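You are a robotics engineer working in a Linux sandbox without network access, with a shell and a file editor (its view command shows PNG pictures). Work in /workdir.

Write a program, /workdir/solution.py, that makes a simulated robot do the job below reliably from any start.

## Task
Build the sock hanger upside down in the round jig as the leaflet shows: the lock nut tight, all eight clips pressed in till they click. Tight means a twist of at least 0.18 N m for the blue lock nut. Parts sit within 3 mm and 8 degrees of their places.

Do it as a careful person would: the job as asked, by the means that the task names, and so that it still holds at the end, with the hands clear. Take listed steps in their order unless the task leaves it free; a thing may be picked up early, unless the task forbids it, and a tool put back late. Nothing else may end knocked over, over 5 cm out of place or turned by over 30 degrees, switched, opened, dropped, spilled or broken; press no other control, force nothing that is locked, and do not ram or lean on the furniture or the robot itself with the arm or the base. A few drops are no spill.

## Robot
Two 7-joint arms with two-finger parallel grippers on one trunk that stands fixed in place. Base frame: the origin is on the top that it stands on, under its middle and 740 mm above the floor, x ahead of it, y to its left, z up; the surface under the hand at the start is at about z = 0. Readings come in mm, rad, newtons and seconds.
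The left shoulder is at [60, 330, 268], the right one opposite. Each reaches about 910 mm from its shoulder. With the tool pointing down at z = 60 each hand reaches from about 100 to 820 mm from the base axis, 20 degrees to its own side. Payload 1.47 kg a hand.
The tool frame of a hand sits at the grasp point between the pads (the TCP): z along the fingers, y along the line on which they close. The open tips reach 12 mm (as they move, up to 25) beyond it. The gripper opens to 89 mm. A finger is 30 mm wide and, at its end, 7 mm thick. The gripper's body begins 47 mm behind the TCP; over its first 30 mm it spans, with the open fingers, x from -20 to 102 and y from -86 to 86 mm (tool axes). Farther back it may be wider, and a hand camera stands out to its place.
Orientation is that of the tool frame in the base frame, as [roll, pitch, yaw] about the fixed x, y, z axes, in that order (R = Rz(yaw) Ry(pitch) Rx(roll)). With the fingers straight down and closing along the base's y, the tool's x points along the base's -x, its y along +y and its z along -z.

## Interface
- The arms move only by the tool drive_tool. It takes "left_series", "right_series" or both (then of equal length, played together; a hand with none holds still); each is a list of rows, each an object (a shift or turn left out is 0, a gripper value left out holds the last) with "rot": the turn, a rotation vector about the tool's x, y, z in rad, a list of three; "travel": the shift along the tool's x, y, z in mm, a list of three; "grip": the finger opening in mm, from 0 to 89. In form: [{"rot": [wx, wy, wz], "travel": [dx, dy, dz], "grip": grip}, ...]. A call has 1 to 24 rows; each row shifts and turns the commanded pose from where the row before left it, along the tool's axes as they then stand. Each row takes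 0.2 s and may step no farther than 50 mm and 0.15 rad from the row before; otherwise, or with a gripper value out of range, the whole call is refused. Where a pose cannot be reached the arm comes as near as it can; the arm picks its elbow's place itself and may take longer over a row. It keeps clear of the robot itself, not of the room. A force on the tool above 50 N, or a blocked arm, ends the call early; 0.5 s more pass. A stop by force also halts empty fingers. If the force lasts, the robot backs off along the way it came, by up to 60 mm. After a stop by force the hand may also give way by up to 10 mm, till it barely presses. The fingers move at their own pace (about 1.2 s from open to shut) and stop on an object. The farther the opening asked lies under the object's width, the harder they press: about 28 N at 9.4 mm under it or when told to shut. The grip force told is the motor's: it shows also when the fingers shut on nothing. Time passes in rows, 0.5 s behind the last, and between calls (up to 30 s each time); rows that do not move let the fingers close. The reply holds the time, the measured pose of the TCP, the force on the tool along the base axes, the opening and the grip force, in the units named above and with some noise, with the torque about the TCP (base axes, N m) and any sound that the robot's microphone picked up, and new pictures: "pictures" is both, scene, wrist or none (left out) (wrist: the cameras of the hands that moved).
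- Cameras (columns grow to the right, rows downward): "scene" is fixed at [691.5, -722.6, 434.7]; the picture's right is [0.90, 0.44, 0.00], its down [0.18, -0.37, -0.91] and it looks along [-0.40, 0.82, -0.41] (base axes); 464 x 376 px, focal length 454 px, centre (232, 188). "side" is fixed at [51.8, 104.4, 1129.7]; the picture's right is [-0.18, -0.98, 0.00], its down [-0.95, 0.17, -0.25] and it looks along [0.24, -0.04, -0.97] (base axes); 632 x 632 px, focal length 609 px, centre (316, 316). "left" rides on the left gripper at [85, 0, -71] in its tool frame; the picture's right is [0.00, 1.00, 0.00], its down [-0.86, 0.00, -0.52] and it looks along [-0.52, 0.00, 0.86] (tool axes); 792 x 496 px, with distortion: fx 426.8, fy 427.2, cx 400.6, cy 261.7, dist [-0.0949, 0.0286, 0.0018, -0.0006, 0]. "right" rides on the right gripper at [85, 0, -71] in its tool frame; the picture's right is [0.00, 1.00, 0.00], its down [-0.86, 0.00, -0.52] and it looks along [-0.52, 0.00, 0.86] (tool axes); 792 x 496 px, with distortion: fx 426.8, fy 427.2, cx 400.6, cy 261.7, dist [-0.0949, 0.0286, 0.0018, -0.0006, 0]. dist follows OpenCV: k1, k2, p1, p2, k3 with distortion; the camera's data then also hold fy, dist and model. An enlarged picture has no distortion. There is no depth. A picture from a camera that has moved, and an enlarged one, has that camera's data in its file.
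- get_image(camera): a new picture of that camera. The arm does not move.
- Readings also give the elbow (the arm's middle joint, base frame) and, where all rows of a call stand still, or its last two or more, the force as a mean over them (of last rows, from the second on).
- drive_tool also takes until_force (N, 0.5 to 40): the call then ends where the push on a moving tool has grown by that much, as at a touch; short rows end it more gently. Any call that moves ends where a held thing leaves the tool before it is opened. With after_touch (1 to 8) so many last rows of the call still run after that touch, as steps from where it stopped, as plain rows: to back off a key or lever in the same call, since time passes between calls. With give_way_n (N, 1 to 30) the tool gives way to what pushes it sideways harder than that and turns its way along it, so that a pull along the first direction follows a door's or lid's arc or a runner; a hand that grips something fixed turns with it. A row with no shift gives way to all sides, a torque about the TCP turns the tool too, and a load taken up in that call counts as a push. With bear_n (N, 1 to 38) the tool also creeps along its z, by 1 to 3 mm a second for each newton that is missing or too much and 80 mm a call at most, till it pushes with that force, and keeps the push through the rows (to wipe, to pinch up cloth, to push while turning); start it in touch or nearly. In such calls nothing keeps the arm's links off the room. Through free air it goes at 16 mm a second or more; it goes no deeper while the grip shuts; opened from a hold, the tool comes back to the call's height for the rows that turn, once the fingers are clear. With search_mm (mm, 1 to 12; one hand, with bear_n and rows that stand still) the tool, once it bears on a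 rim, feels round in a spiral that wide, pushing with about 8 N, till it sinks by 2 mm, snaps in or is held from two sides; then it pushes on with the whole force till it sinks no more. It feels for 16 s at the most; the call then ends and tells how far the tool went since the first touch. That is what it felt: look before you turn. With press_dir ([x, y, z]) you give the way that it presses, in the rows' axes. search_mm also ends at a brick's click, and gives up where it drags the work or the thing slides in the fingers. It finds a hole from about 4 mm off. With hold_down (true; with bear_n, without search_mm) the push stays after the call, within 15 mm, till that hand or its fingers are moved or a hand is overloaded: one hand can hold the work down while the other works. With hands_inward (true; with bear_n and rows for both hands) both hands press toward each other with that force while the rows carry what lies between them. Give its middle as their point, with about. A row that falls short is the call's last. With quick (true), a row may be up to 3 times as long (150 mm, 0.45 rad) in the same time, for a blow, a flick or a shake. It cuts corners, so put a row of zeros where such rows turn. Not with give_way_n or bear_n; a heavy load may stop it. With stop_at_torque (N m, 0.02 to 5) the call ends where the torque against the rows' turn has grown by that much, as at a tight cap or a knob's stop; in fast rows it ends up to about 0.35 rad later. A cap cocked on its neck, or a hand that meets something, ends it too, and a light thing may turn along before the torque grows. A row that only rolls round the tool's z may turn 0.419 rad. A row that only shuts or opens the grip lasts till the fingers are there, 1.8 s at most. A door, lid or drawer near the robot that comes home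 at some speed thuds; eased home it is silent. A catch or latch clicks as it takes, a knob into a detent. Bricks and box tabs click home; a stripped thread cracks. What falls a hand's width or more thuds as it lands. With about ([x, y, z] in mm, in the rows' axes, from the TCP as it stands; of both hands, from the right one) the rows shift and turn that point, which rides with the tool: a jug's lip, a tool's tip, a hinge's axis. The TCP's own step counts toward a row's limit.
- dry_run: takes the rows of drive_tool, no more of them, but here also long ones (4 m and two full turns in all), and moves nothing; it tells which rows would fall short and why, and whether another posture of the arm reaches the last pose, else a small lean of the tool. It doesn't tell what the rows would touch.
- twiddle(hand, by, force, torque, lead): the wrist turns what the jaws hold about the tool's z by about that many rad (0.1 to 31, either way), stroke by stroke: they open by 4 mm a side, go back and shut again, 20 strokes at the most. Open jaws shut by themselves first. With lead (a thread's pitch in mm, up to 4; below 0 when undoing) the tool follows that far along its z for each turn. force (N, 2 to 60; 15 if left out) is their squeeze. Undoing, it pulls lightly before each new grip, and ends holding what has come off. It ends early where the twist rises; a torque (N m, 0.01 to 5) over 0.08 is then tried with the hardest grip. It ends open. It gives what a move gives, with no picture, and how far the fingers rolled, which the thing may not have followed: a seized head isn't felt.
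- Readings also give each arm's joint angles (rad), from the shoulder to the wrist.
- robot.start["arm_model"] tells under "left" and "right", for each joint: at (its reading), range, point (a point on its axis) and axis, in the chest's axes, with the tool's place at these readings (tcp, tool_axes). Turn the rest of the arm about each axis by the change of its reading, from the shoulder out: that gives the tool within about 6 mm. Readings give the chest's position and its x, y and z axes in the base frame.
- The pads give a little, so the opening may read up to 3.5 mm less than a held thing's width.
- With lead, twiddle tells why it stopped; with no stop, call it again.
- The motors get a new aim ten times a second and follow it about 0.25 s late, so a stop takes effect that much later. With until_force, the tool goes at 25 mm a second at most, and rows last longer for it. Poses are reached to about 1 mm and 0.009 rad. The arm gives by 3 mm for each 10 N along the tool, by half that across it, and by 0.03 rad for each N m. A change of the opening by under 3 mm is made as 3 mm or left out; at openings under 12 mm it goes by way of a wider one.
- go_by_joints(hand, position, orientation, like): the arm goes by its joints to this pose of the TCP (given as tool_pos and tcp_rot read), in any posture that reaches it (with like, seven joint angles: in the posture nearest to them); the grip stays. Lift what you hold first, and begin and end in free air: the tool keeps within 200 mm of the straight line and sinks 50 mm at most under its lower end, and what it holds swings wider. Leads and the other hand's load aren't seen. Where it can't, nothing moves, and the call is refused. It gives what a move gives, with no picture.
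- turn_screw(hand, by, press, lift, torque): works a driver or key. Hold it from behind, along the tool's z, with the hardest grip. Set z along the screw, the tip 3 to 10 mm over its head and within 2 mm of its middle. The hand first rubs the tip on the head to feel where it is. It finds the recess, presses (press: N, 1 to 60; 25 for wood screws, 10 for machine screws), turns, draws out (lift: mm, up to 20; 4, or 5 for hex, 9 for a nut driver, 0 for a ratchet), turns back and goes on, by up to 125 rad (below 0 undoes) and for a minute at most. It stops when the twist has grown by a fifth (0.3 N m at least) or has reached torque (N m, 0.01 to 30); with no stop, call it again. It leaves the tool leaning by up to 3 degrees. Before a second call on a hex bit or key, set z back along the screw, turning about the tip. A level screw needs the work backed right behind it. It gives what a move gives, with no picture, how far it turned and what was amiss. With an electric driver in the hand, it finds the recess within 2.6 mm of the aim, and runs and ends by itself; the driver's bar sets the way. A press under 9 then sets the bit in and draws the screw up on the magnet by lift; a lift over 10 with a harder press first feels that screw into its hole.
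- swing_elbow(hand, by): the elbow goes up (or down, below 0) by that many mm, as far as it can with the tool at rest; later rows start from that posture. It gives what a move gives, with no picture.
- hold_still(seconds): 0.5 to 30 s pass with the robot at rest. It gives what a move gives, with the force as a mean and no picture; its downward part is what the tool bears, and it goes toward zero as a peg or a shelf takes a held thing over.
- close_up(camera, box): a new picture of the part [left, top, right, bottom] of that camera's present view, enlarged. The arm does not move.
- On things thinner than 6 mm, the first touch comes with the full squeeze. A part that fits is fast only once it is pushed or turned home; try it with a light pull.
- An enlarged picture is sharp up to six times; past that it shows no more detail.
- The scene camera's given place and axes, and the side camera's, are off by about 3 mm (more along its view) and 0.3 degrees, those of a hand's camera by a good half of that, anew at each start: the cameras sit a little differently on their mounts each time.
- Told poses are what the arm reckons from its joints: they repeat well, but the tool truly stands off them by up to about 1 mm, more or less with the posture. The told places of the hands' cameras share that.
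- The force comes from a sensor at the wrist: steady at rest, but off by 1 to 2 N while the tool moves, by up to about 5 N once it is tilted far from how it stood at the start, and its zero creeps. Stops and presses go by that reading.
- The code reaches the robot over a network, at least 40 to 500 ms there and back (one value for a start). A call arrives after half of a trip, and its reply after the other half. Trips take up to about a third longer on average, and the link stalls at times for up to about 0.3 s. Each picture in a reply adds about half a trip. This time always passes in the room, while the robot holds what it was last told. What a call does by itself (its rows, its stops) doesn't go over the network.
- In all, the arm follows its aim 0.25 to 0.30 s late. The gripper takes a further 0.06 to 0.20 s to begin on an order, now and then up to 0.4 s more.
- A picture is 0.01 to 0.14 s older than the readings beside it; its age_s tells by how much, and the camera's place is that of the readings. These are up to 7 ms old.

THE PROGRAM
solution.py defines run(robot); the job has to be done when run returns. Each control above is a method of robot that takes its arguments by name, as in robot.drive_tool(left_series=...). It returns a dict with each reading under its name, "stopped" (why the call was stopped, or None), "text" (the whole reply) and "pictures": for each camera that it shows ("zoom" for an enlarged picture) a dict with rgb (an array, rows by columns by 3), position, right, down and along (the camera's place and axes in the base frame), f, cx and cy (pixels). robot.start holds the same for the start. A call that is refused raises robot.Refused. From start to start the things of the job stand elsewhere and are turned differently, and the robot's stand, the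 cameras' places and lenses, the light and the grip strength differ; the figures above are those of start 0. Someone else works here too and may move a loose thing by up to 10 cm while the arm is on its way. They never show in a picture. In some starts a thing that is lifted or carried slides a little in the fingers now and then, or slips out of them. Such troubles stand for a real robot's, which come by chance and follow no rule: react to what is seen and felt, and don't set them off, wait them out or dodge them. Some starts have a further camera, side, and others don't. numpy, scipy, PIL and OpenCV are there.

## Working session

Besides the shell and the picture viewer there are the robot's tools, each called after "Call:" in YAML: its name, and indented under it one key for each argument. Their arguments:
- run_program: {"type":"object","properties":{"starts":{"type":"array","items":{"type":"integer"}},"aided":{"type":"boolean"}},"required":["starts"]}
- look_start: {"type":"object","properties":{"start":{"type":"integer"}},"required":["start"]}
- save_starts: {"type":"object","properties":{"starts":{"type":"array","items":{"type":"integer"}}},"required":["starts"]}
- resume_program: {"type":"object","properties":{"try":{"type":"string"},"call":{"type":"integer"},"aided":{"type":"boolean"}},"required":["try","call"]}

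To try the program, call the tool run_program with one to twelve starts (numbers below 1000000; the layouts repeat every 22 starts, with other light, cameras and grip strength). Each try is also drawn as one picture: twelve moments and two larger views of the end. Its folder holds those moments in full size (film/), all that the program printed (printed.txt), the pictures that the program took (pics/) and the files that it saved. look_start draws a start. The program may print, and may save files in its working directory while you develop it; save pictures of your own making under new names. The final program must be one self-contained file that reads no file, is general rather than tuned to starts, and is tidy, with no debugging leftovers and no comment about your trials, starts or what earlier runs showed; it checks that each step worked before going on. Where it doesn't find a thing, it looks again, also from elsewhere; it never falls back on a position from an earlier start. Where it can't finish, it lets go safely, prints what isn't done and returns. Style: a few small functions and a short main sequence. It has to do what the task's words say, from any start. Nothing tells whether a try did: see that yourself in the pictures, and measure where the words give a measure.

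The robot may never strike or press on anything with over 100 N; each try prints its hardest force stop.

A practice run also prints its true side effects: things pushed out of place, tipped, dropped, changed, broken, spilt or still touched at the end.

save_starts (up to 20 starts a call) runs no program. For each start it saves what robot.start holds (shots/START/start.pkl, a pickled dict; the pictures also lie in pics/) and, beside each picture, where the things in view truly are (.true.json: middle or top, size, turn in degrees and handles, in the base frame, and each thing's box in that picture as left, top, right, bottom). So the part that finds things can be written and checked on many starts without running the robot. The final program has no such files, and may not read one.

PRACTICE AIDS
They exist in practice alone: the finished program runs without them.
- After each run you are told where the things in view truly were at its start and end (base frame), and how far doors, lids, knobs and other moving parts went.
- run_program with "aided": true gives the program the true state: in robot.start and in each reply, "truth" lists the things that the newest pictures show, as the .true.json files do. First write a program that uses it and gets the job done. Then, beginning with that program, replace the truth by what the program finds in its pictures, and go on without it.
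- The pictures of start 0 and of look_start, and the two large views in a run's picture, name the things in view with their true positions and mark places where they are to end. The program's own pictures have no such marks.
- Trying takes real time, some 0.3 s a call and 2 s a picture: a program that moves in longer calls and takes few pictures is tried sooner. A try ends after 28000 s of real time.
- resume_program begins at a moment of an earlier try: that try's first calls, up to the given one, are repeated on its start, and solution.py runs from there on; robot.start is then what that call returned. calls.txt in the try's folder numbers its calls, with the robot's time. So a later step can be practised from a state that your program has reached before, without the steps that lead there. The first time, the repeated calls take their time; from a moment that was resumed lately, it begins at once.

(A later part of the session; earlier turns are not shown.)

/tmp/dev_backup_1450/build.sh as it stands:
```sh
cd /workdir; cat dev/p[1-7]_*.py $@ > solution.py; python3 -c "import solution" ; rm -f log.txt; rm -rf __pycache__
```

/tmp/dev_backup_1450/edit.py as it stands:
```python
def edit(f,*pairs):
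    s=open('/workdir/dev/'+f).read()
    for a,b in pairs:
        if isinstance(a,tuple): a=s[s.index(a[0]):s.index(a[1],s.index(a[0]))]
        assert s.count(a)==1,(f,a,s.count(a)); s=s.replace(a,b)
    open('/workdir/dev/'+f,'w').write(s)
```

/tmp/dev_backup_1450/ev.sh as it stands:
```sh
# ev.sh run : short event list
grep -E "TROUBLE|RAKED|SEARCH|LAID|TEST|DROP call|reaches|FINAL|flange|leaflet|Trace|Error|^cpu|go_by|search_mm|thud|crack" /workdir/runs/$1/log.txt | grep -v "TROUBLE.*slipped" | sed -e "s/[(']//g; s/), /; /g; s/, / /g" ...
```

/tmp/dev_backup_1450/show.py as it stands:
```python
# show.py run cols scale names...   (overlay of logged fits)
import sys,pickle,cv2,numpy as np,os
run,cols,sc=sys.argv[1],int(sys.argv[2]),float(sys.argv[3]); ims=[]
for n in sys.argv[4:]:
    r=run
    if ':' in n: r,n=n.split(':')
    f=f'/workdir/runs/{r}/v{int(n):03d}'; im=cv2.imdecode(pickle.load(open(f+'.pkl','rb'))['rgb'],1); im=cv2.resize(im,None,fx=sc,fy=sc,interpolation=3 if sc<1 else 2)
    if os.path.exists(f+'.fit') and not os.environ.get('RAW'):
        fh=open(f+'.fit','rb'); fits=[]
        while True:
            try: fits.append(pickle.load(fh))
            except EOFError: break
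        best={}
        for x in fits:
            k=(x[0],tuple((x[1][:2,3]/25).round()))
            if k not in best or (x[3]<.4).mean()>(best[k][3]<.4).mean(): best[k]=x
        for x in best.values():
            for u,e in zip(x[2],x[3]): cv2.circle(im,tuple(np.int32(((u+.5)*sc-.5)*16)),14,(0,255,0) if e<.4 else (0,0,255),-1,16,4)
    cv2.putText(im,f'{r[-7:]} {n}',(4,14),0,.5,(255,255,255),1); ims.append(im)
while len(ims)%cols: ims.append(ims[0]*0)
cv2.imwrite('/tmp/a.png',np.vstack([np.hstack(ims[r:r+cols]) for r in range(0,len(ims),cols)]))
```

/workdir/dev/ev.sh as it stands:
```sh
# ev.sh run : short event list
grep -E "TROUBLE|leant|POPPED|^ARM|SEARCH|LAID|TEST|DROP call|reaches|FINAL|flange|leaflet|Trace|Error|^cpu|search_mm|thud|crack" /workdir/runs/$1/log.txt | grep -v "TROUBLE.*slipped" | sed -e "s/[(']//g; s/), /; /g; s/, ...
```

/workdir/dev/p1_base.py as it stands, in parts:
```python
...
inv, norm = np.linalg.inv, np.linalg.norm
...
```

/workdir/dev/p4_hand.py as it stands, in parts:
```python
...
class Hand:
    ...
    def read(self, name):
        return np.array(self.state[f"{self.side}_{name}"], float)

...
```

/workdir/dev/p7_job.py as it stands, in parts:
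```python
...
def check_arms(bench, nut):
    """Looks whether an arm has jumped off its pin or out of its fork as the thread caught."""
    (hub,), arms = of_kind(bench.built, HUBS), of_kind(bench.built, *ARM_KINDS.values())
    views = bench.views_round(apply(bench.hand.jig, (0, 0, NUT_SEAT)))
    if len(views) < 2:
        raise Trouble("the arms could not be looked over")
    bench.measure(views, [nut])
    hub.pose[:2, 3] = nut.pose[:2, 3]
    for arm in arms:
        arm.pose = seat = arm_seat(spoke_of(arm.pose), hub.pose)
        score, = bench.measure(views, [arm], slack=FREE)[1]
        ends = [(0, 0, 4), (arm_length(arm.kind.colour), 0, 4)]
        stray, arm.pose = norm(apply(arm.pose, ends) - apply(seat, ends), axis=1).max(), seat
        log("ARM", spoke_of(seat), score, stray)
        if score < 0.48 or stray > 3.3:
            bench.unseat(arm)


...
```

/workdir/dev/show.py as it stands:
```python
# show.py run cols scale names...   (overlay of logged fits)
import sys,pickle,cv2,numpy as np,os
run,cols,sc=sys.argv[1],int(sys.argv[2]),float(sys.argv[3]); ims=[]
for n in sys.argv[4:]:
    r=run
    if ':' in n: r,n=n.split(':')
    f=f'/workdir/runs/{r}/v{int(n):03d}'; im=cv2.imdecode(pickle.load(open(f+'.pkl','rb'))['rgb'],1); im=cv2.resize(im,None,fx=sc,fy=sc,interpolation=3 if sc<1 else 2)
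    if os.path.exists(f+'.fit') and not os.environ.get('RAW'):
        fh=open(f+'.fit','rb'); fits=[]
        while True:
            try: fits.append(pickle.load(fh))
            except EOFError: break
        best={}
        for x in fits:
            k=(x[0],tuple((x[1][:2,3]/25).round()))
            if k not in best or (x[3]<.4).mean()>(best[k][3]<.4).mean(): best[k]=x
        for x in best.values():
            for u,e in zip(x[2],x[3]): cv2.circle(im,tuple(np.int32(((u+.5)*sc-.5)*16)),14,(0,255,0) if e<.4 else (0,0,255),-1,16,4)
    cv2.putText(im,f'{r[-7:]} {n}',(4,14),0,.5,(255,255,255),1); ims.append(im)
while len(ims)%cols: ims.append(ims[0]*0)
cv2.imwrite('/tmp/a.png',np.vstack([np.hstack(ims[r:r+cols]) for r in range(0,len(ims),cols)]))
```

Call:
resume_program:
  try: "041_start4"
  call: 451

```text
start 4: the program ran to its end; ended at 1455 s after 304 calls; force stops 0; side effects: none; picture: runs/046_start4/film.png
truly, at the start (base frame, mm): white hanger hook middle [460.0, -225.0, 50.0], turned -85.0 degrees; grey pinned hub middle [492.0, -349.0, 9.0], turned -104.0 degrees; long teal arm middle [137.0, 177.0, 8.0], turned -120.0 degrees; short orange arm middle [161.0, 335.0, 8.0], turned -110.0 degrees; long teal arm middle [268.0, 112.0, 8.0], turned -99.0 degrees; short orange arm middle [282.0, 368.0, 8.0], turned -113.0 degrees; long teal arm middle [335.0, 143.0, 8.0], turned -105.0 degrees; short orange arm middle [341.0, 308.0, 8.0], turned -88.0 degrees; long teal arm middle [415.0, 204.0, 8.0], turned -65.0 degrees; short orange arm middle [497.0, 255.0, 8.0], turned -104.0 degrees; yellow swivel clip middle [244.0, -245.0, 31.0], turned -108.0 degrees; yellow swivel clip middle [229.0, -289.0, 31.0], turned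 -108.0 degrees; yellow swivel clip middle [215.0, -332.0, 31.0], turned -108.0 degrees; yellow swivel clip middle [201.0, -376.0, 31.0], turned -108.0 degrees; yellow swivel clip middle [291.0, -261.0, 31.0], turned -108.0 degrees; yellow swivel clip middle [277.0, -304.0, 31.0], turned -108.0 degrees
truly, at the end (base frame, mm): white hanger hook middle [365.0, -50.0, 50.0], turned -91.0 degrees; grey pinned hub middle [365.0, -51.0, 71.0], turned -1.0 degrees; long teal arm middle [440.0, -50.0, 80.0], turned 2.0 degrees; short orange arm middle [324.0, -91.0, 80.0], turned -134.0 degrees; long teal arm middle [365.0, 25.0, 80.0], turned 90.0 degrees; short orange arm middle [324.0, -9.0, 80.0], turned 135.0 degrees; long teal arm middle [289.0, -50.0, 80.0], turned -180.0 degrees; short orange arm middle [405.0, -10.0, 80.0], turned 46.0 degrees; long teal arm middle [365.0, -126.0, 80.0], turned -89.0 degrees; short orange arm middle [406.0, -91.0, 80.0], turned -43.0 degrees; yellow swivel clip middle [244.0, -245.0, 31.0], turned -108.0 degrees; yellow swivel clip middle [229.0, -289.0, 31.0], turned -108.0 degrees; yellow swivel clip middle [215.0, -332.0, 31.0], turned -108.0 degrees; yellow swivel clip middle [201.0, -376.0, 31.0], turned -108.0 degrees; yellow swivel clip middle [291.0, -261.0, 31.0], turned -108.0 degrees; yellow swivel clip middle [277.0, -304.0, 31.0], turned -108.0 degrees
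solution.py:334: RuntimeWarning: invalid value encountered in divide
  return corners[leg] + along * share[:, None], along / norm(along, axis=1, keepdims=True)
The sock hanger is built.
```

```bash
cd /workdir; sh dev/ev.sh 046_start4 200; grep -E "^plan|height|BUILT" runs/046_start4/log.txt | cut -c1-120
```

```text
SEARCH v001 4 teal [360. 400.   0.] score 0.97 at [360.94 398.86   8.07] tilt 0 cpu 3.79
LAID [480. 320.   0.] lean 52
TROUBLE the orange arm could not go straight to a seat
SEARCH v005 4 orange [480. 320.   0.] score 0.94 at [481.19 326.46   8.04] tilt 0 cpu 2.83
LAID [240. 280.   0.] lean 16
TROUBLE the orange arm could not go straight to a seat
SEARCH v009 4 orange [240. 280.   0.] score 0.82 at [240.51 278.33   8.13] tilt 1 cpu 3.23
  DROP call 564 970.4 [283.6 237.2 142.7] 0 1.0]] heard: thud stopped in row 4 left hand): the held thing left the tool; the commanded pose is now the measured one
SEARCH v015 4 orange [283.6 237.2 142.7] score 0.82 at [264.23 246.39   8.41] tilt 1 cpu 4.03
ARMS 0:0.67/1.42 1:0.6/1.29 5:0.57/0.79 2:0.59/1.68 4:0.69/1.38 3:0.49/0.94 6:0.61/0.86 7:0.62/1.39
flange -0.53 79.44
cpu 42.92
plan orange arm [411. -14.  82.] 0 lean 24 -> table cpu 6.67
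plan orange arm [317. -79.  74.] 0 lean 28 -> table cpu 5.11
plan teal arm [ 378. -125.   73.] 2 lean 7 -> 0 cpu 1.51
height -0.1
BUILT teal arm [-21.41 -0.23 72.01 | 0.01 -0.00 -179.91]
plan orange arm [241. 278.   8.] 2 lean 16 -> 16 cpu 0.42
plan orange arm [264. 246.   8.] 2 lean 8 -> 8 cpu 0.64
height 0.8
BUILT orange arm [-15.33 14.76 72.01 | -0.01 0.00 135.09]
plan teal arm [361. 399.   8.] 1 lean 0 -> 0 cpu 0.5
height 0.35
BUILT teal arm [1.92 -22.36 72.00 | -0.00 -0.00 -91.33]
plan orange arm [481. 326.   8.] 1 lean 0 -> 0 cpu 0.61
height 1.03
BUILT orange arm [16.05 -14.93 72.01 | 0.00 0.01 -46.08]
plan lock nut [361. 239.  11.] 12 lean 0 -> 0 cpu 2.98
height 9.23
BUILT lock nut [0.90 0.20 89.00 | 0.01 -0.00 -179.71]
```

```bash
cd /workdir; python3 - <<'E'
exec(open('/workdir/dev/edit.py').read())
edit('p3_vision.py', ('along / norm(along, axis=1, keepdims=True)\n\n\ndef edges', 'along / (norm(along, axis=1, keepdims=True) + 1e-9)\n\n\ndef edges'))
edit('p7_job.py', ('score < 0.48 or stray > 3.3', 'score < 0.38 or stray > 3.3'))
E
echo 'DROPS = {"yellow": [1, 4, 8], "hook": [1], "hub": [1], "blue": [1], "teal": [2], "orange": [3]}' > /tmp/drops.py; sh dev/build.sh dev/dbg.py /tmp/drops.py
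```

```text
(no output)
```

Call:
run_program:
  starts: [10,12,13,15,17]

```text
start 10: the program ran to its end; ended at 11306 s after 5417 calls; force stops 0; side effects: none; picture: runs/047_start10/film.png
truly, at the start (base frame, mm): white hanger hook middle [457.0, -137.0, 50.0], turned -98.0 degrees; grey pinned hub middle [361.0, -213.0, 9.0], turned -101.0 degrees; long teal arm middle [159.0, 175.0, 8.0], turned -66.0 degrees; short orange arm middle [178.0, 467.0, 8.0], turned -76.0 degrees; long teal arm middle [290.0, 276.0, 8.0], turned -88.0 degrees; short orange arm middle [248.0, 466.0, 8.0], turned -104.0 degrees; long teal arm middle [331.0, 318.0, 8.0], turned -87.0 degrees; short orange arm middle [339.0, 476.0, 8.0], turned -106.0 degrees; long teal arm middle [432.0, 319.0, 8.0], turned -82.0 degrees; short orange arm middle [474.0, 452.0, 8.0], turned -92.0 degrees; yellow swivel clip middle [180.0, -174.0, 31.0], turned -78.0 degrees; yellow swivel clip middle [189.0, -219.0, 31.0], turned -78.0 degrees; yellow swivel clip middle [199.0, -263.0, 31.0], turned -78.0 degrees; yellow swivel clip middle [209.0, -308.0, 31.0], turned -78.0 degrees; yellow swivel clip middle [228.0, -163.0, 31.0], turned -78.0 degrees; yellow swivel clip middle [238.0, -208.0, 31.0], turned -78.0 degrees
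truly, at the end (base frame, mm): white hanger hook middle [365.0, 51.0, 50.0], turned -90.0 degrees; grey pinned hub middle [361.0, -213.0, 9.0], turned -101.0 degrees; long teal arm middle [159.0, 175.0, 8.0], turned -66.0 degrees; short orange arm middle [178.0, 467.0, 8.0], turned -76.0 degrees; long teal arm middle [290.0, 276.0, 8.0], turned -88.0 degrees; short orange arm middle [248.0, 466.0, 8.0], turned -104.0 degrees; long teal arm middle [331.0, 318.0, 8.0], turned -87.0 degrees; short orange arm middle [339.0, 476.0, 8.0], turned -106.0 degrees; long teal arm middle [432.0, 319.0, 8.0], turned -82.0 degrees; short orange arm middle [474.0, 452.0, 8.0], turned -92.0 degrees; yellow swivel clip middle [180.0, -174.0, 31.0], turned -78.0 degrees; yellow swivel clip middle [189.0, -219.0, 31.0], turned -78.0 degrees; yellow swivel clip middle [199.0, -263.0, 31.0], turned -78.0 degrees; yellow swivel clip middle [209.0, -308.0, 31.0], turned -78.0 degrees; yellow swivel clip middle [228.0, -163.0, 31.0], turned -78.0 degrees; yellow swivel clip middle [238.0, -208.0, 31.0], turned -78.0 degrees
Not done: too many steps did not work; 1 x hook not fitted; 1 x hub not fitted; 4 x teal arm not fitted; 4 x orange arm not fitted; 1 x lock nut not fitted; 8 x clip not fitted; the lock nut is not tight.

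start 12: the program ran to its end; ended at 2832 s after 1452 calls; force stops 1, the hardest at 136 N; side effects: none; picture: runs/047_start12/film.png
truly, at the start (base frame, mm): white hanger hook middle [497.0, -55.0, 50.0], turned -63.0 degrees; grey pinned hub middle [490.0, -205.0, 9.0], turned -83.0 degrees; long teal arm middle [218.0, 295.0, 8.0], turned -95.0 degrees; short orange arm middle [113.0, 462.0, 8.0], turned -105.0 degrees; long teal arm middle [287.0, 319.0, 8.0], turned -71.0 degrees; short orange arm middle [255.0, 512.0, 8.0], turned -74.0 degrees; long teal arm middle [348.0, 366.0, 8.0], turned -85.0 degrees; short orange arm middle [318.0, 517.0, 8.0], turned -85.0 degrees; long teal arm middle [405.0, 402.0, 8.0], turned -95.0 degrees; short orange arm middle [464.0, 499.0, 8.0], turned -97.0 degrees; yellow swivel clip middle [233.0, -127.0, 31.0], turned -60.0 degrees; yellow swivel clip middle [256.0, -167.0, 31.0], turned -60.0 degrees; yellow swivel clip middle [279.0, -207.0, 31.0], turned -60.0 degrees; yellow swivel clip middle [302.0, -247.0, 31.0], turned -60.0 degrees; yellow swivel clip middle [276.0, -102.0, 31.0], turned -60.0 degrees; yellow swivel clip middle [299.0, -142.0, 31.0], turned -60.0 degrees
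truly, at the end (base frame, mm): white hanger hook middle [365.0, 150.0, 50.0], turned 88.0 degrees; grey pinned hub middle [365.0, 149.0, 71.0], turned -93.0 degrees; long teal arm middle [441.0, 149.0, 80.0], turned 1.0 degrees; short orange arm middle [325.0, 190.0, 80.0], turned 136.0 degrees; long teal arm middle [365.0, 225.0, 80.0], turned 91.0 degrees; short orange arm middle [324.0, 108.0, 80.0], turned -134.0 degrees; long teal arm middle [365.0, 74.0, 80.0], turned -89.0 degrees; short orange arm middle [406.0, 189.0, 80.0], turned 46.0 degrees; long teal arm middle [290.0, 150.0, 80.0], turned -180.0 degrees; short orange arm middle [406.0, 108.0, 80.0], turned -44.0 degrees; yellow swivel clip middle [232.0, -128.0, 31.0], turned -60.0 degrees; yellow swivel clip middle [429.0, 214.0, 102.0], turned -137.0 degrees; yellow swivel clip middle [300.0, 84.0, 102.0], turned -136.0 degrees; yellow swivel clip middle [440.0, -159.0, 7.0], turned -66.0 degrees; yellow swivel clip middle [275.0, -103.0, 31.0], turned -60.0 degrees; yellow swivel clip middle [298.0, -143.0, 31.0], turned -67.0 degrees
Not done: too many steps did not work; 6 x clip not fitted.

start 13: the program ran to its end; ended at 1958 s after 969 calls; force stops 0; side effects: none; picture: runs/047_start13/film.png
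truly, at the start (base frame, mm): white hanger hook middle [438.0, -175.0, 50.0], turned -105.0 degrees; grey pinned hub middle [334.0, -188.0, 9.0], turned -73.0 degrees; long teal arm middle [158.0, 214.0, 8.0], turned -94.0 degrees; short orange arm middle [183.0, 362.0, 8.0], turned -123.0 degrees; long teal arm middle [266.0, 306.0, 8.0], turned -100.0 degrees; short orange arm middle [197.0, 460.0, 8.0], turned -126.0 degrees; long teal arm middle [313.0, 270.0, 8.0], turned -89.0 degrees; short orange arm middle [322.0, 404.0, 8.0], turned -73.0 degrees; long teal arm middle [358.0, 270.0, 8.0], turned -94.0 degrees; short orange arm middle [479.0, 388.0, 8.0], turned -55.0 degrees; yellow swivel clip middle [142.0, -70.0, 31.0], turned -85.0 degrees; yellow swivel clip middle [146.0, -116.0, 31.0], turned -85.0 degrees; yellow swivel clip middle [151.0, -161.0, 31.0], turned -85.0 degrees; yellow swivel clip middle [155.0, -207.0, 31.0], turned -85.0 degrees; yellow swivel clip middle [192.0, -65.0, 31.0], turned -85.0 degrees; yellow swivel clip middle [196.0, -111.0, 31.0], turned -85.0 degrees
truly, at the end (base frame, mm): white hanger hook middle [360.0, -318.0, 11.0], turned 92.0 degrees; grey pinned hub middle [334.0, -188.0, 9.0], turned -73.0 degrees; long teal arm middle [158.0, 214.0, 8.0], turned -94.0 degrees; short orange arm middle [183.0, 362.0, 8.0], turned -123.0 degrees; long teal arm middle [266.0, 306.0, 8.0], turned -100.0 degrees; short orange arm middle [197.0, 460.0, 8.0], turned -126.0 degrees; long teal arm middle [313.0, 270.0, 8.0], turned -89.0 degrees; short orange arm middle [322.0, 404.0, 8.0], turned -73.0 degrees; long teal arm middle [358.0, 270.0, 8.0], turned -94.0 degrees; short orange arm middle [479.0, 388.0, 8.0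], turned -55.0 degrees; yellow swivel clip middle [142.0, -70.0, 31.0], turned -85.0 degrees; yellow swivel clip middle [146.0, -116.0, 31.0], turned -85.0 degrees; yellow swivel clip middle [151.0, -161.0, 31.0], turned -85.0 degrees; yellow swivel clip middle [155.0, -207.0, 31.0], turned -85.0 degrees; yellow swivel clip middle [192.0, -65.0, 31.0], turned -85.0 degrees; yellow swivel clip middle [196.0, -111.0, 31.0], turned -85.0 degrees
Not done: too many steps did not work; 1 x hook not fitted; 1 x hub not fitted; 4 x teal arm not fitted; 4 x orange arm not fitted; 1 x lock nut not fitted; 8 x clip not fitted; the lock nut is not tight.

start 15: the program ran to its end; ended at 1347 s after 672 calls; force stops 0; side effects: none; picture: runs/047_start15/film.png
truly, at the start (base frame, mm): white hanger hook middle [552.0, -341.0, 50.0], turned -91.0 degrees; grey pinned hub middle [458.0, -471.0, 9.0], turned -62.0 degrees; long teal arm middle [125.0, -10.0, 8.0], turned -95.0 degrees; short orange arm middle [114.0, 179.0, 8.0], turned -105.0 degrees; long teal arm middle [206.0, 17.0, 8.0], turned -113.0 degrees; short orange arm middle [299.0, 281.0, 8.0], turned -86.0 degrees; long teal arm middle [306.0, 66.0, 8.0], turned -71.0 degrees; short orange arm middle [245.0, 238.0, 8.0], turned -108.0 degrees; long teal arm middle [363.0, 53.0, 8.0], turned -94.0 degrees; short orange arm middle [422.0, 183.0, 8.0], turned -114.0 degrees; yellow swivel clip middle [202.0, -350.0, 31.0], turned -51.0 degrees; yellow swivel clip middle [231.0, -386.0, 31.0], turned -51.0 degrees; yellow swivel clip middle [260.0, -421.0, 31.0], turned -51.0 degrees; yellow swivel clip middle [290.0, -457.0, 31.0], turned -51.0 degrees; yellow swivel clip middle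 [241.0, -319.0, 31.0], turned -51.0 degrees; yellow swivel clip middle [270.0, -354.0, 31.0], turned -51.0 degrees
truly, at the end (base frame, mm): white hanger hook middle [572.0, -210.0, 11.0], turned 21.0 degrees; grey pinned hub middle [458.0, -471.0, 9.0], turned -62.0 degrees; long teal arm middle [125.0, -10.0, 8.0], turned -95.0 degrees; short orange arm middle [114.0, 179.0, 8.0], turned -105.0 degrees; long teal arm middle [206.0, 17.0, 8.0], turned -113.0 degrees; short orange arm middle [299.0, 281.0, 8.0], turned -86.0 degrees; long teal arm middle [306.0, 66.0, 8.0], turned -71.0 degrees; short orange arm middle [245.0, 238.0, 8.0], turned -108.0 degrees; long teal arm middle [363.0, 53.0, 8.0], turned -94.0 degrees; short orange arm middle [422.0, 183.0, 8.0], turned -114.0 degrees; yellow swivel clip middle [202.0, -350.0, 31.0], turned -51.0 degrees; yellow swivel clip middle [231.0, -386.0, 31.0], turned -51.0 degrees; yellow swivel clip middle [260.0, -421.0, 31.0], turned -51.0 degrees; yellow swivel clip middle [290.0, -457.0, 31.0], turned -51.0 degrees; yellow swivel clip middle [241.0, -319.0, 31.0], turned -51.0 degrees; yellow swivel clip middle [270.0, -354.0, 31.0], turned -51.0 degrees
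Not done: too many steps did not work; 1 x hook not fitted; 1 x hub not fitted; 4 x teal arm not fitted; 4 x orange arm not fitted; 1 x lock nut not fitted; 8 x clip not fitted; the lock nut is not tight.

start 17: the program ran to its end; ended at 6055 s after 2553 calls; force stops 0; side effects: none; picture: runs/047_start17/film.png
truly, at the start (base frame, mm): white hanger hook middle [511.0, -102.0, 50.0], turned -120.0 degrees; grey pinned hub middle [522.0, -291.0, 9.0], turned -93.0 degrees; long teal arm middle [200.0, 177.0, 8.0], turned -111.0 degrees; short orange arm middle [187.0, 410.0, 8.0], turned -111.0 degrees; long teal arm middle [288.0, 273.0, 8.0], turned -102.0 degrees; short orange arm middle [294.0, 465.0, 8.0], turned -79.0 degrees; long teal arm middle [354.0, 313.0, 8.0], turned -91.0 degrees; short orange arm middle [337.0, 476.0, 8.0], turned -88.0 degrees; long teal arm middle [424.0, 295.0, 8.0], turned -91.0 degrees; short orange arm middle [451.0, 461.0, 8.0], turned -65.0 degrees; yellow swivel clip middle [249.0, -134.0, 31.0], turned -88.0 degrees; yellow swivel clip middle [251.0, -180.0, 31.0], turned -88.0 degrees; yellow swivel clip middle [252.0, -226.0, 31.0], turned -88.0 degrees; yellow swivel clip middle [254.0, -272.0, 31.0], turned -88.0 degrees; yellow swivel clip middle [299.0, -132.0, 31.0], turned -88.0 degrees; yellow swivel clip middle [301.0, -178.0, 31.0], turned -88.0 degrees
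truly, at the end (base frame, mm): white hanger hook middle [462.0, -50.0, 11.0], turned -144.0 degrees; grey pinned hub middle [522.0, -291.0, 9.0], turned -93.0 degrees; long teal arm middle [200.0, 177.0, 8.0], turned -111.0 degrees; short orange arm middle [187.0, 410.0, 8.0], turned -111.0 degrees; short orange arm middle [294.0, 465.0, 8.0], turned -79.0 degrees; long teal arm middle [354.0, 313.0, 8.0], turned -91.0 degrees; short orange arm middle [337.0, 476.0, 8.0], turned -88.0 degrees; long teal arm middle [424.0, 295.0, 8.0], turned -91.0 degrees; short orange arm middle [451.0, 461.0, 8.0], turned -65.0 degrees; yellow swivel clip middle [249.0, -134.0, 31.0], turned -88.0 degrees; yellow swivel clip middle [251.0, -180.0, 31.0], turned -88.0 degrees; yellow swivel clip middle [252.0, -226.0, 31.0], turned -88.0 degrees; yellow swivel clip middle [254.0, -272.0, 31.0], turned -88.0 degrees; yellow swivel clip middle [299.0, -132.0, 31.0], turned -88.0 degrees; yellow swivel clip middle [301.0, -178.0, 31.0], turned -88.0 degrees; yellow swivel clip middle [302.0, -224.0, 31.0], turned -88.0 degrees
Not done: too many steps did not work; 1 x hook not fitted; 1 x hub not fitted; 4 x teal arm not fitted; 4 x orange arm not fitted; 1 x lock nut not fitted; 8 x clip not fitted; the lock nut is not tight.
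```

```bash
cd /workdir; for s in 10 13 15 17; do echo == $s; sh dev/ev.sh 047_start$s 150 | grep -v reaches | awk '!seen[$1 $2 $3 $4 $5 $6]++' | head -14; grep -c reaches runs/047_start$s/log.txt; done
```

```text
== 10
leaflet [571.43 129.34 0.29 | 0.00 0.00 -12.00] 0.89
TEST DROP hook 1.17
  DROP call 35 83.1 [365.9  49.2 162.8] ]
SEARCH v011 4 HOOK [365.9  49.2 162.8] score 0.15 at [511.19  68.8  130.82] tilt 10 cpu 5.59
SEARCH v015 4 HOOK [365.43  49.34   0.29] score 0.14 at [365.    56.72  88.03] tilt 5 cpu 3.87
SEARCH v019 4 HOOK [340.   0.   0.] score 0.15 at [493.7   -3.35 126.11] tilt 45 cpu 10.24
SEARCH v023 4 HOOK [340. 190.   0.] score 0.31 at [424.07  41.88  49.37] tilt 84 cpu 10.68
SEARCH v027 4 HOOK [530.   0.   0.] score 0.14 at [387.16  40.82  79.67] tilt 39 cpu 18.19
SEARCH v031 4 HOOK [530. 190.   0.] score 0.14 at [619.66 186.33  97.25] tilt 30 cpu 11.89
SEARCH v035 3 HOOK [150.   0.   0.] score 0.0  cpu 0.3
SEARCH v038 4 HOOK [ 340. -190.    0.] score 0.18 at [401.69 -52.88 138.55] tilt 37 cpu 8.33
SEARCH v042 2 HOOK [150. 190.   0.] score 0.1 at [111.75 304.71  50.35] tilt 110 cpu 2.12
TROUBLE the hook was not where it had been
SEARCH v060 4 HOOK [ 360. -330.    0.] score 0.18 at [ 357.86 -225.59   24.88] tilt 65 cpu 2.29
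368
== 13
leaflet [584.77 45.27 0.07 | 0.00 0.00 6.00] 1.05
TEST DROP hook 0.69
  DROP call 34 83.3 [405.6 -29.  204.2] ]
SEARCH v011 4 HOOK [405.6 -29.  204.2] score 0.16 at [ 324.61 -141.38   28.01] tilt 68 cpu 11.08
SEARCH v015 4 HOOK [340.   0.   0.] score 0.59 at [ 299.18 -133.83   12.15] tilt 81 cpu 8.8
LAID [ 360. -320.    0.] lean 0
TROUBLE the hook could not go straight to a seat
SEARCH v019 4 HOOK [ 360. -320.    0.] score 0.83 at [ 361.2  -320.09   12.42] tilt 81 cpu 5.46
SEARCH v023 4 HOOK [ 360. -320.    0.] score 0.79 at [ 359.99 -321.23   12.15] tilt 81 cpu 4.38
SEARCH v027 4 HOOK [ 360. -320.    0.] score 0.76 at [ 359.94 -321.79   12.36] tilt 81 cpu 5.73
SEARCH v031 4 HOOK [ 360. -320.    0.] score 0.8 at [ 359.98 -321.22   12.32] tilt 81 cpu 5.37
SEARCH v035 4 HOOK [ 360. -320.    0.] score 0.81 at [ 359.92 -322.     12.5 ] tilt 81 cpu 5.45
SEARCH v039 4 HOOK [ 360. -320.    0.] score 0.84 at [ 360.26 -321.78   12.19] tilt 81 cpu 5.01
SEARCH v043 4 HOOK [ 360. -320.    0.] score 0.79 at [ 359.57 -321.78   12.56] tilt 81 cpu 2.79
0
== 15
leaflet [591.78 -56.15 0.15 | 0.00 0.00 6.00] 0.65
TEST DROP hook 0.24
  . r 66.4 drive 1 {} [ 516.2 -280.2  203.9] F [ 0.5  0.  -0.2] T [-0.01  0.08 -0.02] w 18.3 J3 0.1 heard: thud
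  DROP call 35 67.9 [ 516.2 -280.6  204.8] ]
SEARCH v011 4 HOOK [ 516.2 -280.6  204.8] score 0.17 at [ 481.78 -442.21   50.27] tilt 34 cpu 12.91
SEARCH v015 4 HOOK [ 530. -190.    0.] score 0.16 at [ 637.47 -136.03   85.02] tilt 39 cpu 7.42
SEARCH v019 4 HOOK [ 530. -380.    0.] score 0.21 at [ 466.34 -460.78   26.81] tilt 63 cpu 19.7
SEARCH v023 4 HOOK [ 340. -190.    0.] score 0.0  cpu 0.43
SEARCH v027 4 HOOK [ 364.78 -150.15    0.15] score 0.14 at [ 513.8  -135.75  133.13] tilt 35 cpu 4.35
SEARCH v031 4 HOOK [ 340. -380.    0.] score 0.19 at [ 448.62 -462.39   28.23] tilt 61 cpu 3.72
TROUBLE the hook was not where it had been
TROUBLE too many steps did not work
cpu 357.99
118
== 17
leaflet [599.39 -51.77 0.17 | 0.00 0.00 3.00] 0.88
TEST DROP hook 0.29
  . r 80.2 drive 1 {} [481.1 -57.  204.3] F [0.  0.2 0.1] T [-0.02 -0.02  0.01] w 18.5 J3 0.2 heard: thud
  DROP call 34 81.8 [481.1 -57.  204.2] ]
SEARCH v011 4 HOOK [481.1 -57.  204.2] score 0.25 at [612.32 -38.75  97.57] tilt 5 cpu 16.55
SEARCH v015 4 HOOK [530.   0.   0.] score 0.39 at [354.46 125.95  49.99] tilt 106 cpu 20.1
SEARCH v019 4 HOOK [ 530. -190.    0.] score 0.7 at [462.76 -50.15  11.22] tilt 81 cpu 23.7
TROUBLE the hook lies where it cant be taken
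SEARCH v029 4 HOOK [462.76 -50.15  11.22] score 0.22 at [ 558.25 -178.32  133.61] tilt 25 cpu 21.62
SEARCH v033 4 HOOK [530.   0.   0.] score 0.3 at [379.35 122.33  70.16] tilt 103 cpu 20.47
SEARCH v037 4 HOOK [340.   0.   0.] score 0.26 at [472.35 -73.52  45.02] tilt 5 cpu 10.26
SEARCH v041 4 HOOK [365.39  50.23   0.17] score 0.14 at [507.37  37.2  131.1 ] tilt 114 cpu 2.87
SEARCH v045 4 HOOK [ 530. -190.    0.] score 0.66 at [462.73 -49.99  11.28] tilt 81 cpu 21.91
SEARCH v049 4 HOOK [462.73 -49.99  11.28] score 0.4 at [472.73 -65.51  15.05] tilt 98 cpu 11.45
67
```

```bash
cd /workdir; sh dev/ev.sh 047_start12 170 | grep -v reaches | head -60; grep -n -E "over 50|above 50|force on the tool (was|went|rose)|stopped" runs/047_start12/log.txt | grep -v TOUCH | cut -c1-400 | head
```

```text
leaflet [577.72 74.94 0.05 | 0.00 0.00 -3.00] 0.97
TEST DROP hook 0.59
  DROP call 32 68.0 [435.2  64.8 204.9] ]
SEARCH v010 4 HOOK [435.2  64.8 204.9] score 0.7 at [510.69  19.41  11.36] tilt 81 cpu 18.58
LAID [ 400. -360.    0.] lean 8
TROUBLE the hook could not go straight to a seat
SEARCH v014 4 HOOK [ 400. -360.    0.] score 0.79 at [ 437.76 -358.62   11.87] tilt 81 cpu 1.78
TEST DROP hub 0.39
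  DROP call 117 234.6 [478.8 -72.8 135.1] ]
SEARCH v021 4 HUB [478.8 -72.8 135.1] score 0.22 at [616.46 -31.69  95.2 ] tilt 149 cpu 10.33
SEARCH v025 4 HUB [530.   0.   0.] score 0.19 at [586.73 -31.   119.56] tilt 117 cpu 12.64
SEARCH v029 4 HUB [ 530. -190.    0.] score 0.28 at [626.72 -88.02 121.14] tilt 143 cpu 9.27
SEARCH v033 4 HUB [340.   0.   0.] score 0.46 at [ 326.   -131.39   22.99] tilt 142 cpu 10.97
LAID [ 480. -200.    0.] lean 60
TROUBLE the hub could not go straight to a seat
SEARCH v037 4 HUB [ 480. -200.    0.] score 0.79 at [ 517.3  -221.48    8.73] tilt 1 cpu 6.04
TROUBLE the fingers did not get the hub
SEARCH v041 4 HUB [ 517.3  -221.48    8.73] score 0.76 at [ 546.1  -264.78    8.36] tilt 1 cpu 8.02
  DROP call 289 585.2 [117.3 478.4 107.2] ] stopped in row 3 left hand): the held thing left the tool; the commanded pose is now the measured one
SEARCH v054 4 orange [117.3 478.4 107.2] score 0.95 at [111.2  459.64   7.43] tilt 0 cpu 3.86
TEST DROP orange 1.16
  DROP call 344 680.6 [399.3 184.7 117.6] ]
SEARCH v061 4 orange [399.3 184.7 117.6] score 0.76 at [404.38 190.72  79.43] tilt 0 cpu 2.82
TEST DROP teal 0.33
  DROP call 471 894.5 [348.9 307.9 139.6] ]
SEARCH v077 4 teal [348.9 307.9 139.6] score 0.68 at [317.6 356.1   8.5] tilt 88 cpu 11.47
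TROUBLE the fingers did not get the teal arm
SEARCH v081 4 teal [317.6 356.1   8.5] score 0.88 at [317.54 356.1    7.66] tilt 89 cpu 3.17
TROUBLE the fingers did not get the teal arm
SEARCH v085 4 teal [317.54 356.1    7.66] score 0.89 at [317.63 356.06   7.67] tilt 89 cpu 3.35
TROUBLE the fingers did not get the teal arm
SEARCH v089 4 teal [317.63 356.06   7.67] score 0.9 at [317.59 356.03   7.39] tilt 89 cpu 4.02
TROUBLE the fingers did not get the teal arm
SEARCH v093 4 teal [317.59 356.03   7.39] score 0.81 at [317.69 356.04   7.77] tilt 90 cpu 2.9
  DROP call 594 1128.7 [354.1 318.1  60.1] ] stops so far: 1 the hardest at 136 N stopped in row 4 left hand): the held thing left the tool; the commanded pose is now the
SEARCH v097 4 teal [354.1 318.1  60.1] score 0.79 at [301.12 343.65   5.65] tilt 178 cpu 2.91
LAID [280. 480.   0.] lean 56
TROUBLE the teal arm could not go straight to a seat
SEARCH v101 4 teal [280. 480.   0.] score 0.79 at [269.76 482.16   5.71] tilt 178 cpu 2.2
LAID [280. 480.   0.] lean 64
TROUBLE the teal arm could not go straight to a seat
SEARCH v105 4 teal [280. 480.   0.] score 0.75 at [250.17 467.47   7.74] tilt 91 cpu 2.8
LAID [280. 480.   0.] lean 52
TROUBLE the teal arm could not go straight to a seat
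SEARCH v109 4 teal [280. 480.   0.] score 0.97 at [277.65 484.41   7.72] tilt 0 cpu 2.43
LAID [360. 440.   0.] lean 32
TROUBLE the teal arm could not go straight to a seat
SEARCH v119 4 teal [360. 440.   0.] score 0.9 at [358.95 439.96   7.4 ] tilt 1 cpu 3.12
TEST DROP blue 0.21
  . l 1545.4 drive 1 {} [469.4 313.  143.7] F [ 0.4 -0.5 -1.3] T [ 0.07  0.07 -0.04] w 36.5 J3 -0.2 heard: thud stops so far: 1 the hardest at 136 N
  DROP call 834 1547.0 [469.3 313.1 143.6] ] stops so far: 1 the hardest at 136 N
SEARCH v126 4 NUT [469.3 313.1 143.6] score 0.96 at [464.51 358.04  10.74] tilt 180 cpu 1.43
LAID [360. 440.   0.] lean 64
TROUBLE the lock nut could not go straight to a seat
SEARCH v130 4 NUT [360. 440.   0.] score 0.93 at [399.73 413.02  10.62] tilt 180 cpu 1.34
LAID [360. 440.   0.] lean 64
TROUBLE the lock nut could not go straight to a seat
SEARCH v134 4 NUT [360. 440.   0.] score 0.94 at [399.11 418.95  10.73] tilt 179 cpu 2.3
LAID [360. 440.   0.] lean 40
TROUBLE the lock nut could not go straight to a seat
453:  DROP call 289 585.2 [117.3 478.4 107.2] ] stopped in row 3 (left hand): the held thing left the tool; the commanded pose is now the measured one
748:  . l 1040.1 drive 5 {} [351.8 318.9  76.8] F [-1.7  0.9 -1.2] T [ 0.16 -0.02 -0.06] w 25.9 J3 -0.2 stops so far: 1, the hardest at 136 N stopped in row 5 (left hand): the force on the tool passed its limit at 136 N (the readings are from after the stop); the commanded pose is now the measured one
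842:  DROP call 594 1128.7 [354.1 318.1  60.1] ] stops so far: 1, the hardest at 136 N stopped in row 4 (left hand): the held thing left the tool; the commanded pose is now the measured one
1853:  . l 2392.7 twidd 0 {'by': 2.0, 'lead': 1.5, 'torque': 0.26} [363.9 149.8 110.8] F [ 0.2 -0.6 -1.3] T [ 0.07  0.05 -0.04] w 43.5 J3 0.3 stops so far: 1, the hardest at 136 N fingers rolled: 0.175 strokes: 2 stopped: the twist at the wrist rose to the torque asked for
```

```bash
cd /workdir; sh dev/ev.sh 047_start12 150 | grep -v reaches | tail -n +61 | cut -c1-130; sed -n 738,760p runs/047_start12/log.txt | cut -c1-260
```

```text
SEARCH v138 4 NUT [360. 440.   0.] score 0.99 at [332.06 415.5   10.8 ] tilt 179 cpu 1.58
LAID [360. 440.   0.] lean 40
TROUBLE the lock nut could not go straight to a seat
SEARCH v142 4 NUT [360. 440.   0.] score 0.85 at [308.23 414.54  17.64] tilt 126 cpu 1.31
LAID [360. 440.   0.] lean 60
TROUBLE the lock nut could not go straight to a seat
SEARCH v146 4 NUT [360. 440.   0.] score 0.82 at [338.16 451.8   10.88] tilt 0 cpu 1.51
ARMS 1:0.69/8.57 3:0.7/0.91 7:0.62/0.89 5:0.69/0.83 0:0.64/1.8 4:0.67/1.56 2:0.62/1.84 6:0.63/1.88
TROUBLE the lock nut had to come off again
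LAID [360. 440.   0.] lean 0
SEARCH v156 4 NUT [360. 440.   0.] score 0.88 at [360.85 440.21  10.81] tilt 0 cpu 2.13
SEARCH v160 4 orange [324.02 189.49  79.55] score 0.77 at [319.46 193.36  83.34] tilt 6 cpu 5.05
ARMS 3:0.6/0.84 7:0.67/1.37 5:0.65/1.26 0:0.66/1.27 4:0.64/1.59 2:0.59/1.82 6:0.63/2.01 1:0.62/0.94
flange 0.15 79.45
TEST DROP yellow 0.64
  . r 2434.3 drive 1 {} [320.7 -42.7 163.6] F [1.1 0.4 1.4] T [-0.06  0.18  0.  ] w 20.0 J3 0.4 heard: thud stops so far: 1 the ha
  DROP call 1241 2435.7 [320.7 -42.7 163.6] ] stops so far: 1 the hardest at 136 N
SEARCH v173 4 CLIP [320.7 -42.7 163.6] score 0.88 at [320.03 -42.21  25.55] tilt 0 cpu 9.03
TEST DROP yellow 0.32
  . r 2582.4 drive 1 {} [ 365.  -171.2  189.8] F [ 1.  -0.1  0.9] T [-0.01  0.17  0.01] w 20.0 J3 0.2 heard: thud stops so far: 1 
  DROP call 1328 2584.0 [ 365.  -171.2  189.8] ] stops so far: 1 the hardest at 136 N
SEARCH v183 4 CLIP [ 365.  -171.2  189.8] score 0.66 at [ 353.03 -201.07   22.81] tilt 90 cpu 10.75
LAID [ 440. -160.    0.] lean 0
TROUBLE the clip could not go straight to a seat
SEARCH v187 4 CLIP [ 440. -160.    0.] score 0.74 at [ 439.58 -164.19    7.45] tilt 92 cpu 4.43
TROUBLE the fingers did not get the clip
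SEARCH v191 4 CLIP [ 439.58 -164.19    7.45] score 0.77 at [ 439.53 -164.08    7.26] tilt 92 cpu 5.26
LAID [ 440. -160.    0.] lean 16
TROUBLE the clip could not go straight to a seat
SEARCH v195 4 CLIP [ 440. -160.    0.] score 0.75 at [ 440.38 -159.68    7.67] tilt 93 cpu 5.5
LAID [ 440. -160.    0.] lean 16
TROUBLE the clip could not go straight to a seat
TROUBLE too many steps did not work
cpu 342.64
   fit best_with teal 0.63 n145 d [0.00 -0.01 -0.00 | 0.00 -0.00 0.01]
   fit best_with teal 0.43 n144 d [-1.55 -0.27 2.63 | -1.05 2.56 -0.68]
   fit best_with teal 0.43 n144 d [-0.01 0.01 0.01 | -0.03 0.02 -0.00]
   fit best_with teal 0.45 n144 d [-1.62 2.65 1.91 | -22.19 0.18 -5.45]
   fit best_with teal 0.44 n144 d [-0.40 -0.73 0.96 | 0.13 0.86 0.67]
   fit best_with teal 0.30 n145 d [-1.37 0.57 1.98 | 12.58 0.56 0.17]
   fit best_with teal 0.35 n143 d [-0.11 0.52 -1.30 | 4.00 -1.26 -0.22]
SEARCH v085 4 teal [317.54 356.1    7.66] score 0.89 at [317.63 356.06   7.67] tilt 89 cpu 3.35
plan teal arm [318. 356.   8.] 0 lean 1 -> table cpu 3.03
  . l 1037.2 drive 7 {'until_force': 4} [354.4 318.7  42.7] F [-1.1 -0.6 -0.8] T [ 0.09 -0.11 -0.02] w 26.5 J3 -0.2 stopped in row 7 (left hand): TOUCH
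  . l 1040.1 drive 5 {} [351.8 318.9  76.8] F [-1.7  0.9 -1.2] T [ 0.16 -0.02 -0.06] w 25.9 J3 -0.2 stops so far: 1, the hardest at 136 N stopped in row 5 (left hand): the force on the tool passed its limit at 136 N (the readings are from after the stop); the 
TROUBLE the fingers did not get the teal arm
Trying again: the fingers did not get the teal arm.
ADVANCE 545 7
  . l 1042.1 drive 1 {} [352.1 317.1  68.9] F [0.  0.3 0.6] T [ 0.02 -0.03 -0.04] w 89.1 J3 -0.2 stops so far: 1, the hardest at 136 N
  . l 1043.5 drive 2 {} [350.7 317.3 124.3] F [-0.6 -0.5 -1.1] T [ 0.08 -0.1  -0.04] w 88.8 J3 -0.1 stops so far: 1, the hardest at 136 N
  . l 1045.3 drive 5 {} [289.7 395.2 197.1] F [-0.6 -0.7 -1. ] T [ 0.11 -0.08 -0.03] w 88.8 J3 -0.3 stops so far: 1, the hardest at 136 N
  . l 1046.2 drive 1 {'pictures': 'wrist'} [289.4 395.  196.8] F [-0.8 -0.7 -1.1] T [ 0.1  -0.11 -0.03] w 88.8 J3 -0.3 stops so far: 1, the hardest at 136 N
look v089 left 1046.2 [289.4 395.  196.8] hd 126 J [ 0.  -0.9 -0.3  2.8 -0.2  1.2  2.1]
  . l 1049.4 drive 10 {} [351.3 390.8 196.3] F [-1.3 -1.1 -1.4] T [ 0.15 -0.18 -0.03] w 88.8 J3 -0.6 stops so far: 1, the hardest at 136 N
  . l 1050.4 drive 1 {'pictures': 'wrist'} [351.3 390.7 196.6] F [-1.2 -0.9 -1.2] T [ 0.13 -0.15 -0.03] w 88.8 J3 -0.6 stops so far: 1, the hardest at 136 N
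look v090 left 1050.4 [351.3 390.7 196.6] hd 46 J [ 0.5 -0.7 -0.6  2.6 -0.4  1.1  1. ]
  . l 1053.6 drive 10 {} [358.  329.4 197.1] F [-0.5 -0.9 -1.5] T [ 0.13 -0.06 -0.02] w 88.8 J3 -0.8 stops so far: 1, the hardest at 136 N
```

```bash
cd /workdir; grep -n -v "fit best_with\|^look\|fit measure" runs/047_start12/log.txt | awk -F: '$1>660 && $1<850' | grep -v "'pictures'\|drive [0-9]* {} .*J3 [-0-9.]* stops so far: 1, the hardest at 136 N$" | cut -c1-230; sed -n '515,548p' runs/047_start12/calls.txt | cut -c1-250
```

```text
689:SEARCH v077 4 teal [348.9 307.9 139.6] score 0.68 at [317.6 356.1   8.5] tilt 88 cpu 11.47
690:plan teal arm [318. 356.   9.] 0 lean 2 -> table cpu 3.27
691:  . l 945.8 drive 7 {'until_force': 4} [355.1 319.3  41.9] F [-0.7 -1.2 -0.2] T [ 0.12 -0.11 -0.03] w 25.9 J3 -0.2 stopped in row 7 (left hand): TOUCH
692:TROUBLE the fingers did not get the teal arm
693:Trying again: the fingers did not get the teal arm.
694:ADVANCE 495 7
717:SEARCH v081 4 teal [317.6 356.1   8.5] score 0.88 at [317.54 356.1    7.66] tilt 89 cpu 3.17
718:plan teal arm [318. 356.   8.] 0 lean 1 -> table cpu 3.21
719:  . l 991.4 drive 7 {'until_force': 4} [353.9 318.8  42.6] F [-0.8 -1.1 -0.3] T [ 0.16 -0.14 -0.02] w 25.1 J3 -0.2 stopped in row 7 (left hand): TOUCH
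720:TROUBLE the fingers did not get the teal arm
721:Trying again: the fingers did not get the teal arm.
722:ADVANCE 520 7
745:SEARCH v085 4 teal [317.54 356.1    7.66] score 0.89 at [317.63 356.06   7.67] tilt 89 cpu 3.35
746:plan teal arm [318. 356.   8.] 0 lean 1 -> table cpu 3.03
747:  . l 1037.2 drive 7 {'until_force': 4} [354.4 318.7  42.7] F [-1.1 -0.6 -0.8] T [ 0.09 -0.11 -0.02] w 26.5 J3 -0.2 stopped in row 7 (left hand): TOUCH
748:  . l 1040.1 drive 5 {} [351.8 318.9  76.8] F [-1.7  0.9 -1.2] T [ 0.16 -0.02 -0.06] w 25.9 J3 -0.2 stops so far: 1, the hardest at 136 N stopped in row 5 (left hand): the force on the tool passed its limit at 136 N (the readi
749:TROUBLE the fingers did not get the teal arm
750:Trying again: the fingers did not get the teal arm.
751:ADVANCE 545 7
784:SEARCH v089 4 teal [317.63 356.06   7.67] score 0.9 at [317.59 356.03   7.39] tilt 89 cpu 4.02
786:plan teal arm [318. 356.   7.] 0 lean 17 -> table cpu 3.8
793:  . l 1083.9 drive 7 {'until_force': 4} [349.3 323.3  65.2] F [-0.8  0.  -1.9] T [ 0.11 -0.09 -0.01] w 25.9 J3 -0.5 stops so far: 1, the hardest at 136 N stopped in row 2 (left hand): TOUCH
796:TROUBLE the fingers did not get the teal arm
797:Trying again: the fingers did not get the teal arm.
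798:ADVANCE 570 7
831:SEARCH v093 4 teal [317.59 356.03   7.39] score 0.81 at [317.69 356.04   7.77] tilt 90 cpu 2.9
833:plan teal arm [318. 356.   8.] 0 lean 17 -> table cpu 4.16
839:  . l 1125.4 drive 8 {'until_force': 4} [354.1 318.1  41.7] F [-0.5 -1.  -0.9] T [ 0.1  -0.09  0.01] w 25.7 J3 -1.4 stops so far: 1, the hardest at 136 N
841:TROUBLE the teal arm slipped out of the fingers
842:  DROP call 594 1128.7 [354.1 318.1  60.1] ] stops so far: 1, the hardest at 136 N stopped in row 4 (left hand): the held thing left the tool; the commanded pose is now the measured one
843:Trying again: the teal arm slipped out of the fingers.
844:ADVANCE 594 7
848:  . l 1137.1 go_by 0 {'position': [330.0, 450.0, 280.0], 'like': [-0.4182243295792293, -0.65, 0.0, 2.4, 0.0, 1.35, -0.41822432957922917], 'orientation': [3.141592653589793, 0.0, 0.0]} [330.3 450.7 279.4] F [-0.7 -1.5 -1.1] T [
515 986.3 s drive_tool
516 987.7 s drive_tool
517 989.0 s drive_tool
518 991.4 s drive_tool
519 992.4 s drive_tool
520 994.3 s drive_tool
521 996.1 s drive_tool
522 996.3 s dry_run
523 997.5 s drive_tool
524 999.2 s drive_tool
525 1000.2 s drive_tool
526 1000.6 s dry_run
527 1003.4 s drive_tool
528 1004.3 s drive_tool
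529 1004.7 s dry_run
530 1007.5 s drive_tool
531 1008.5 s drive_tool
532 1008.9 s dry_run
533 1011.6 s drive_tool
534 1012.6 s drive_tool
535 1021.6 s drive_tool
536 1021.9 s dry_run
537 1023.2 s drive_tool
538 1028.8 s drive_tool
539 1030.7 s drive_tool
540 1031.9 s drive_tool
541 1033.5 s drive_tool
542 1034.8 s drive_tool
543 1037.2 s drive_tool
544 1038.2 s drive_tool
545 1040.1 s drive_tool
546 1042.1 s drive_tool
547 1042.3 s dry_run
548 1043.5 s drive_tool
```

```bash
cd /workdir; RAW=1 python3 dev/show.py 047_start12 2 0.7 85 86 87 88
```

```text
(no output)
```

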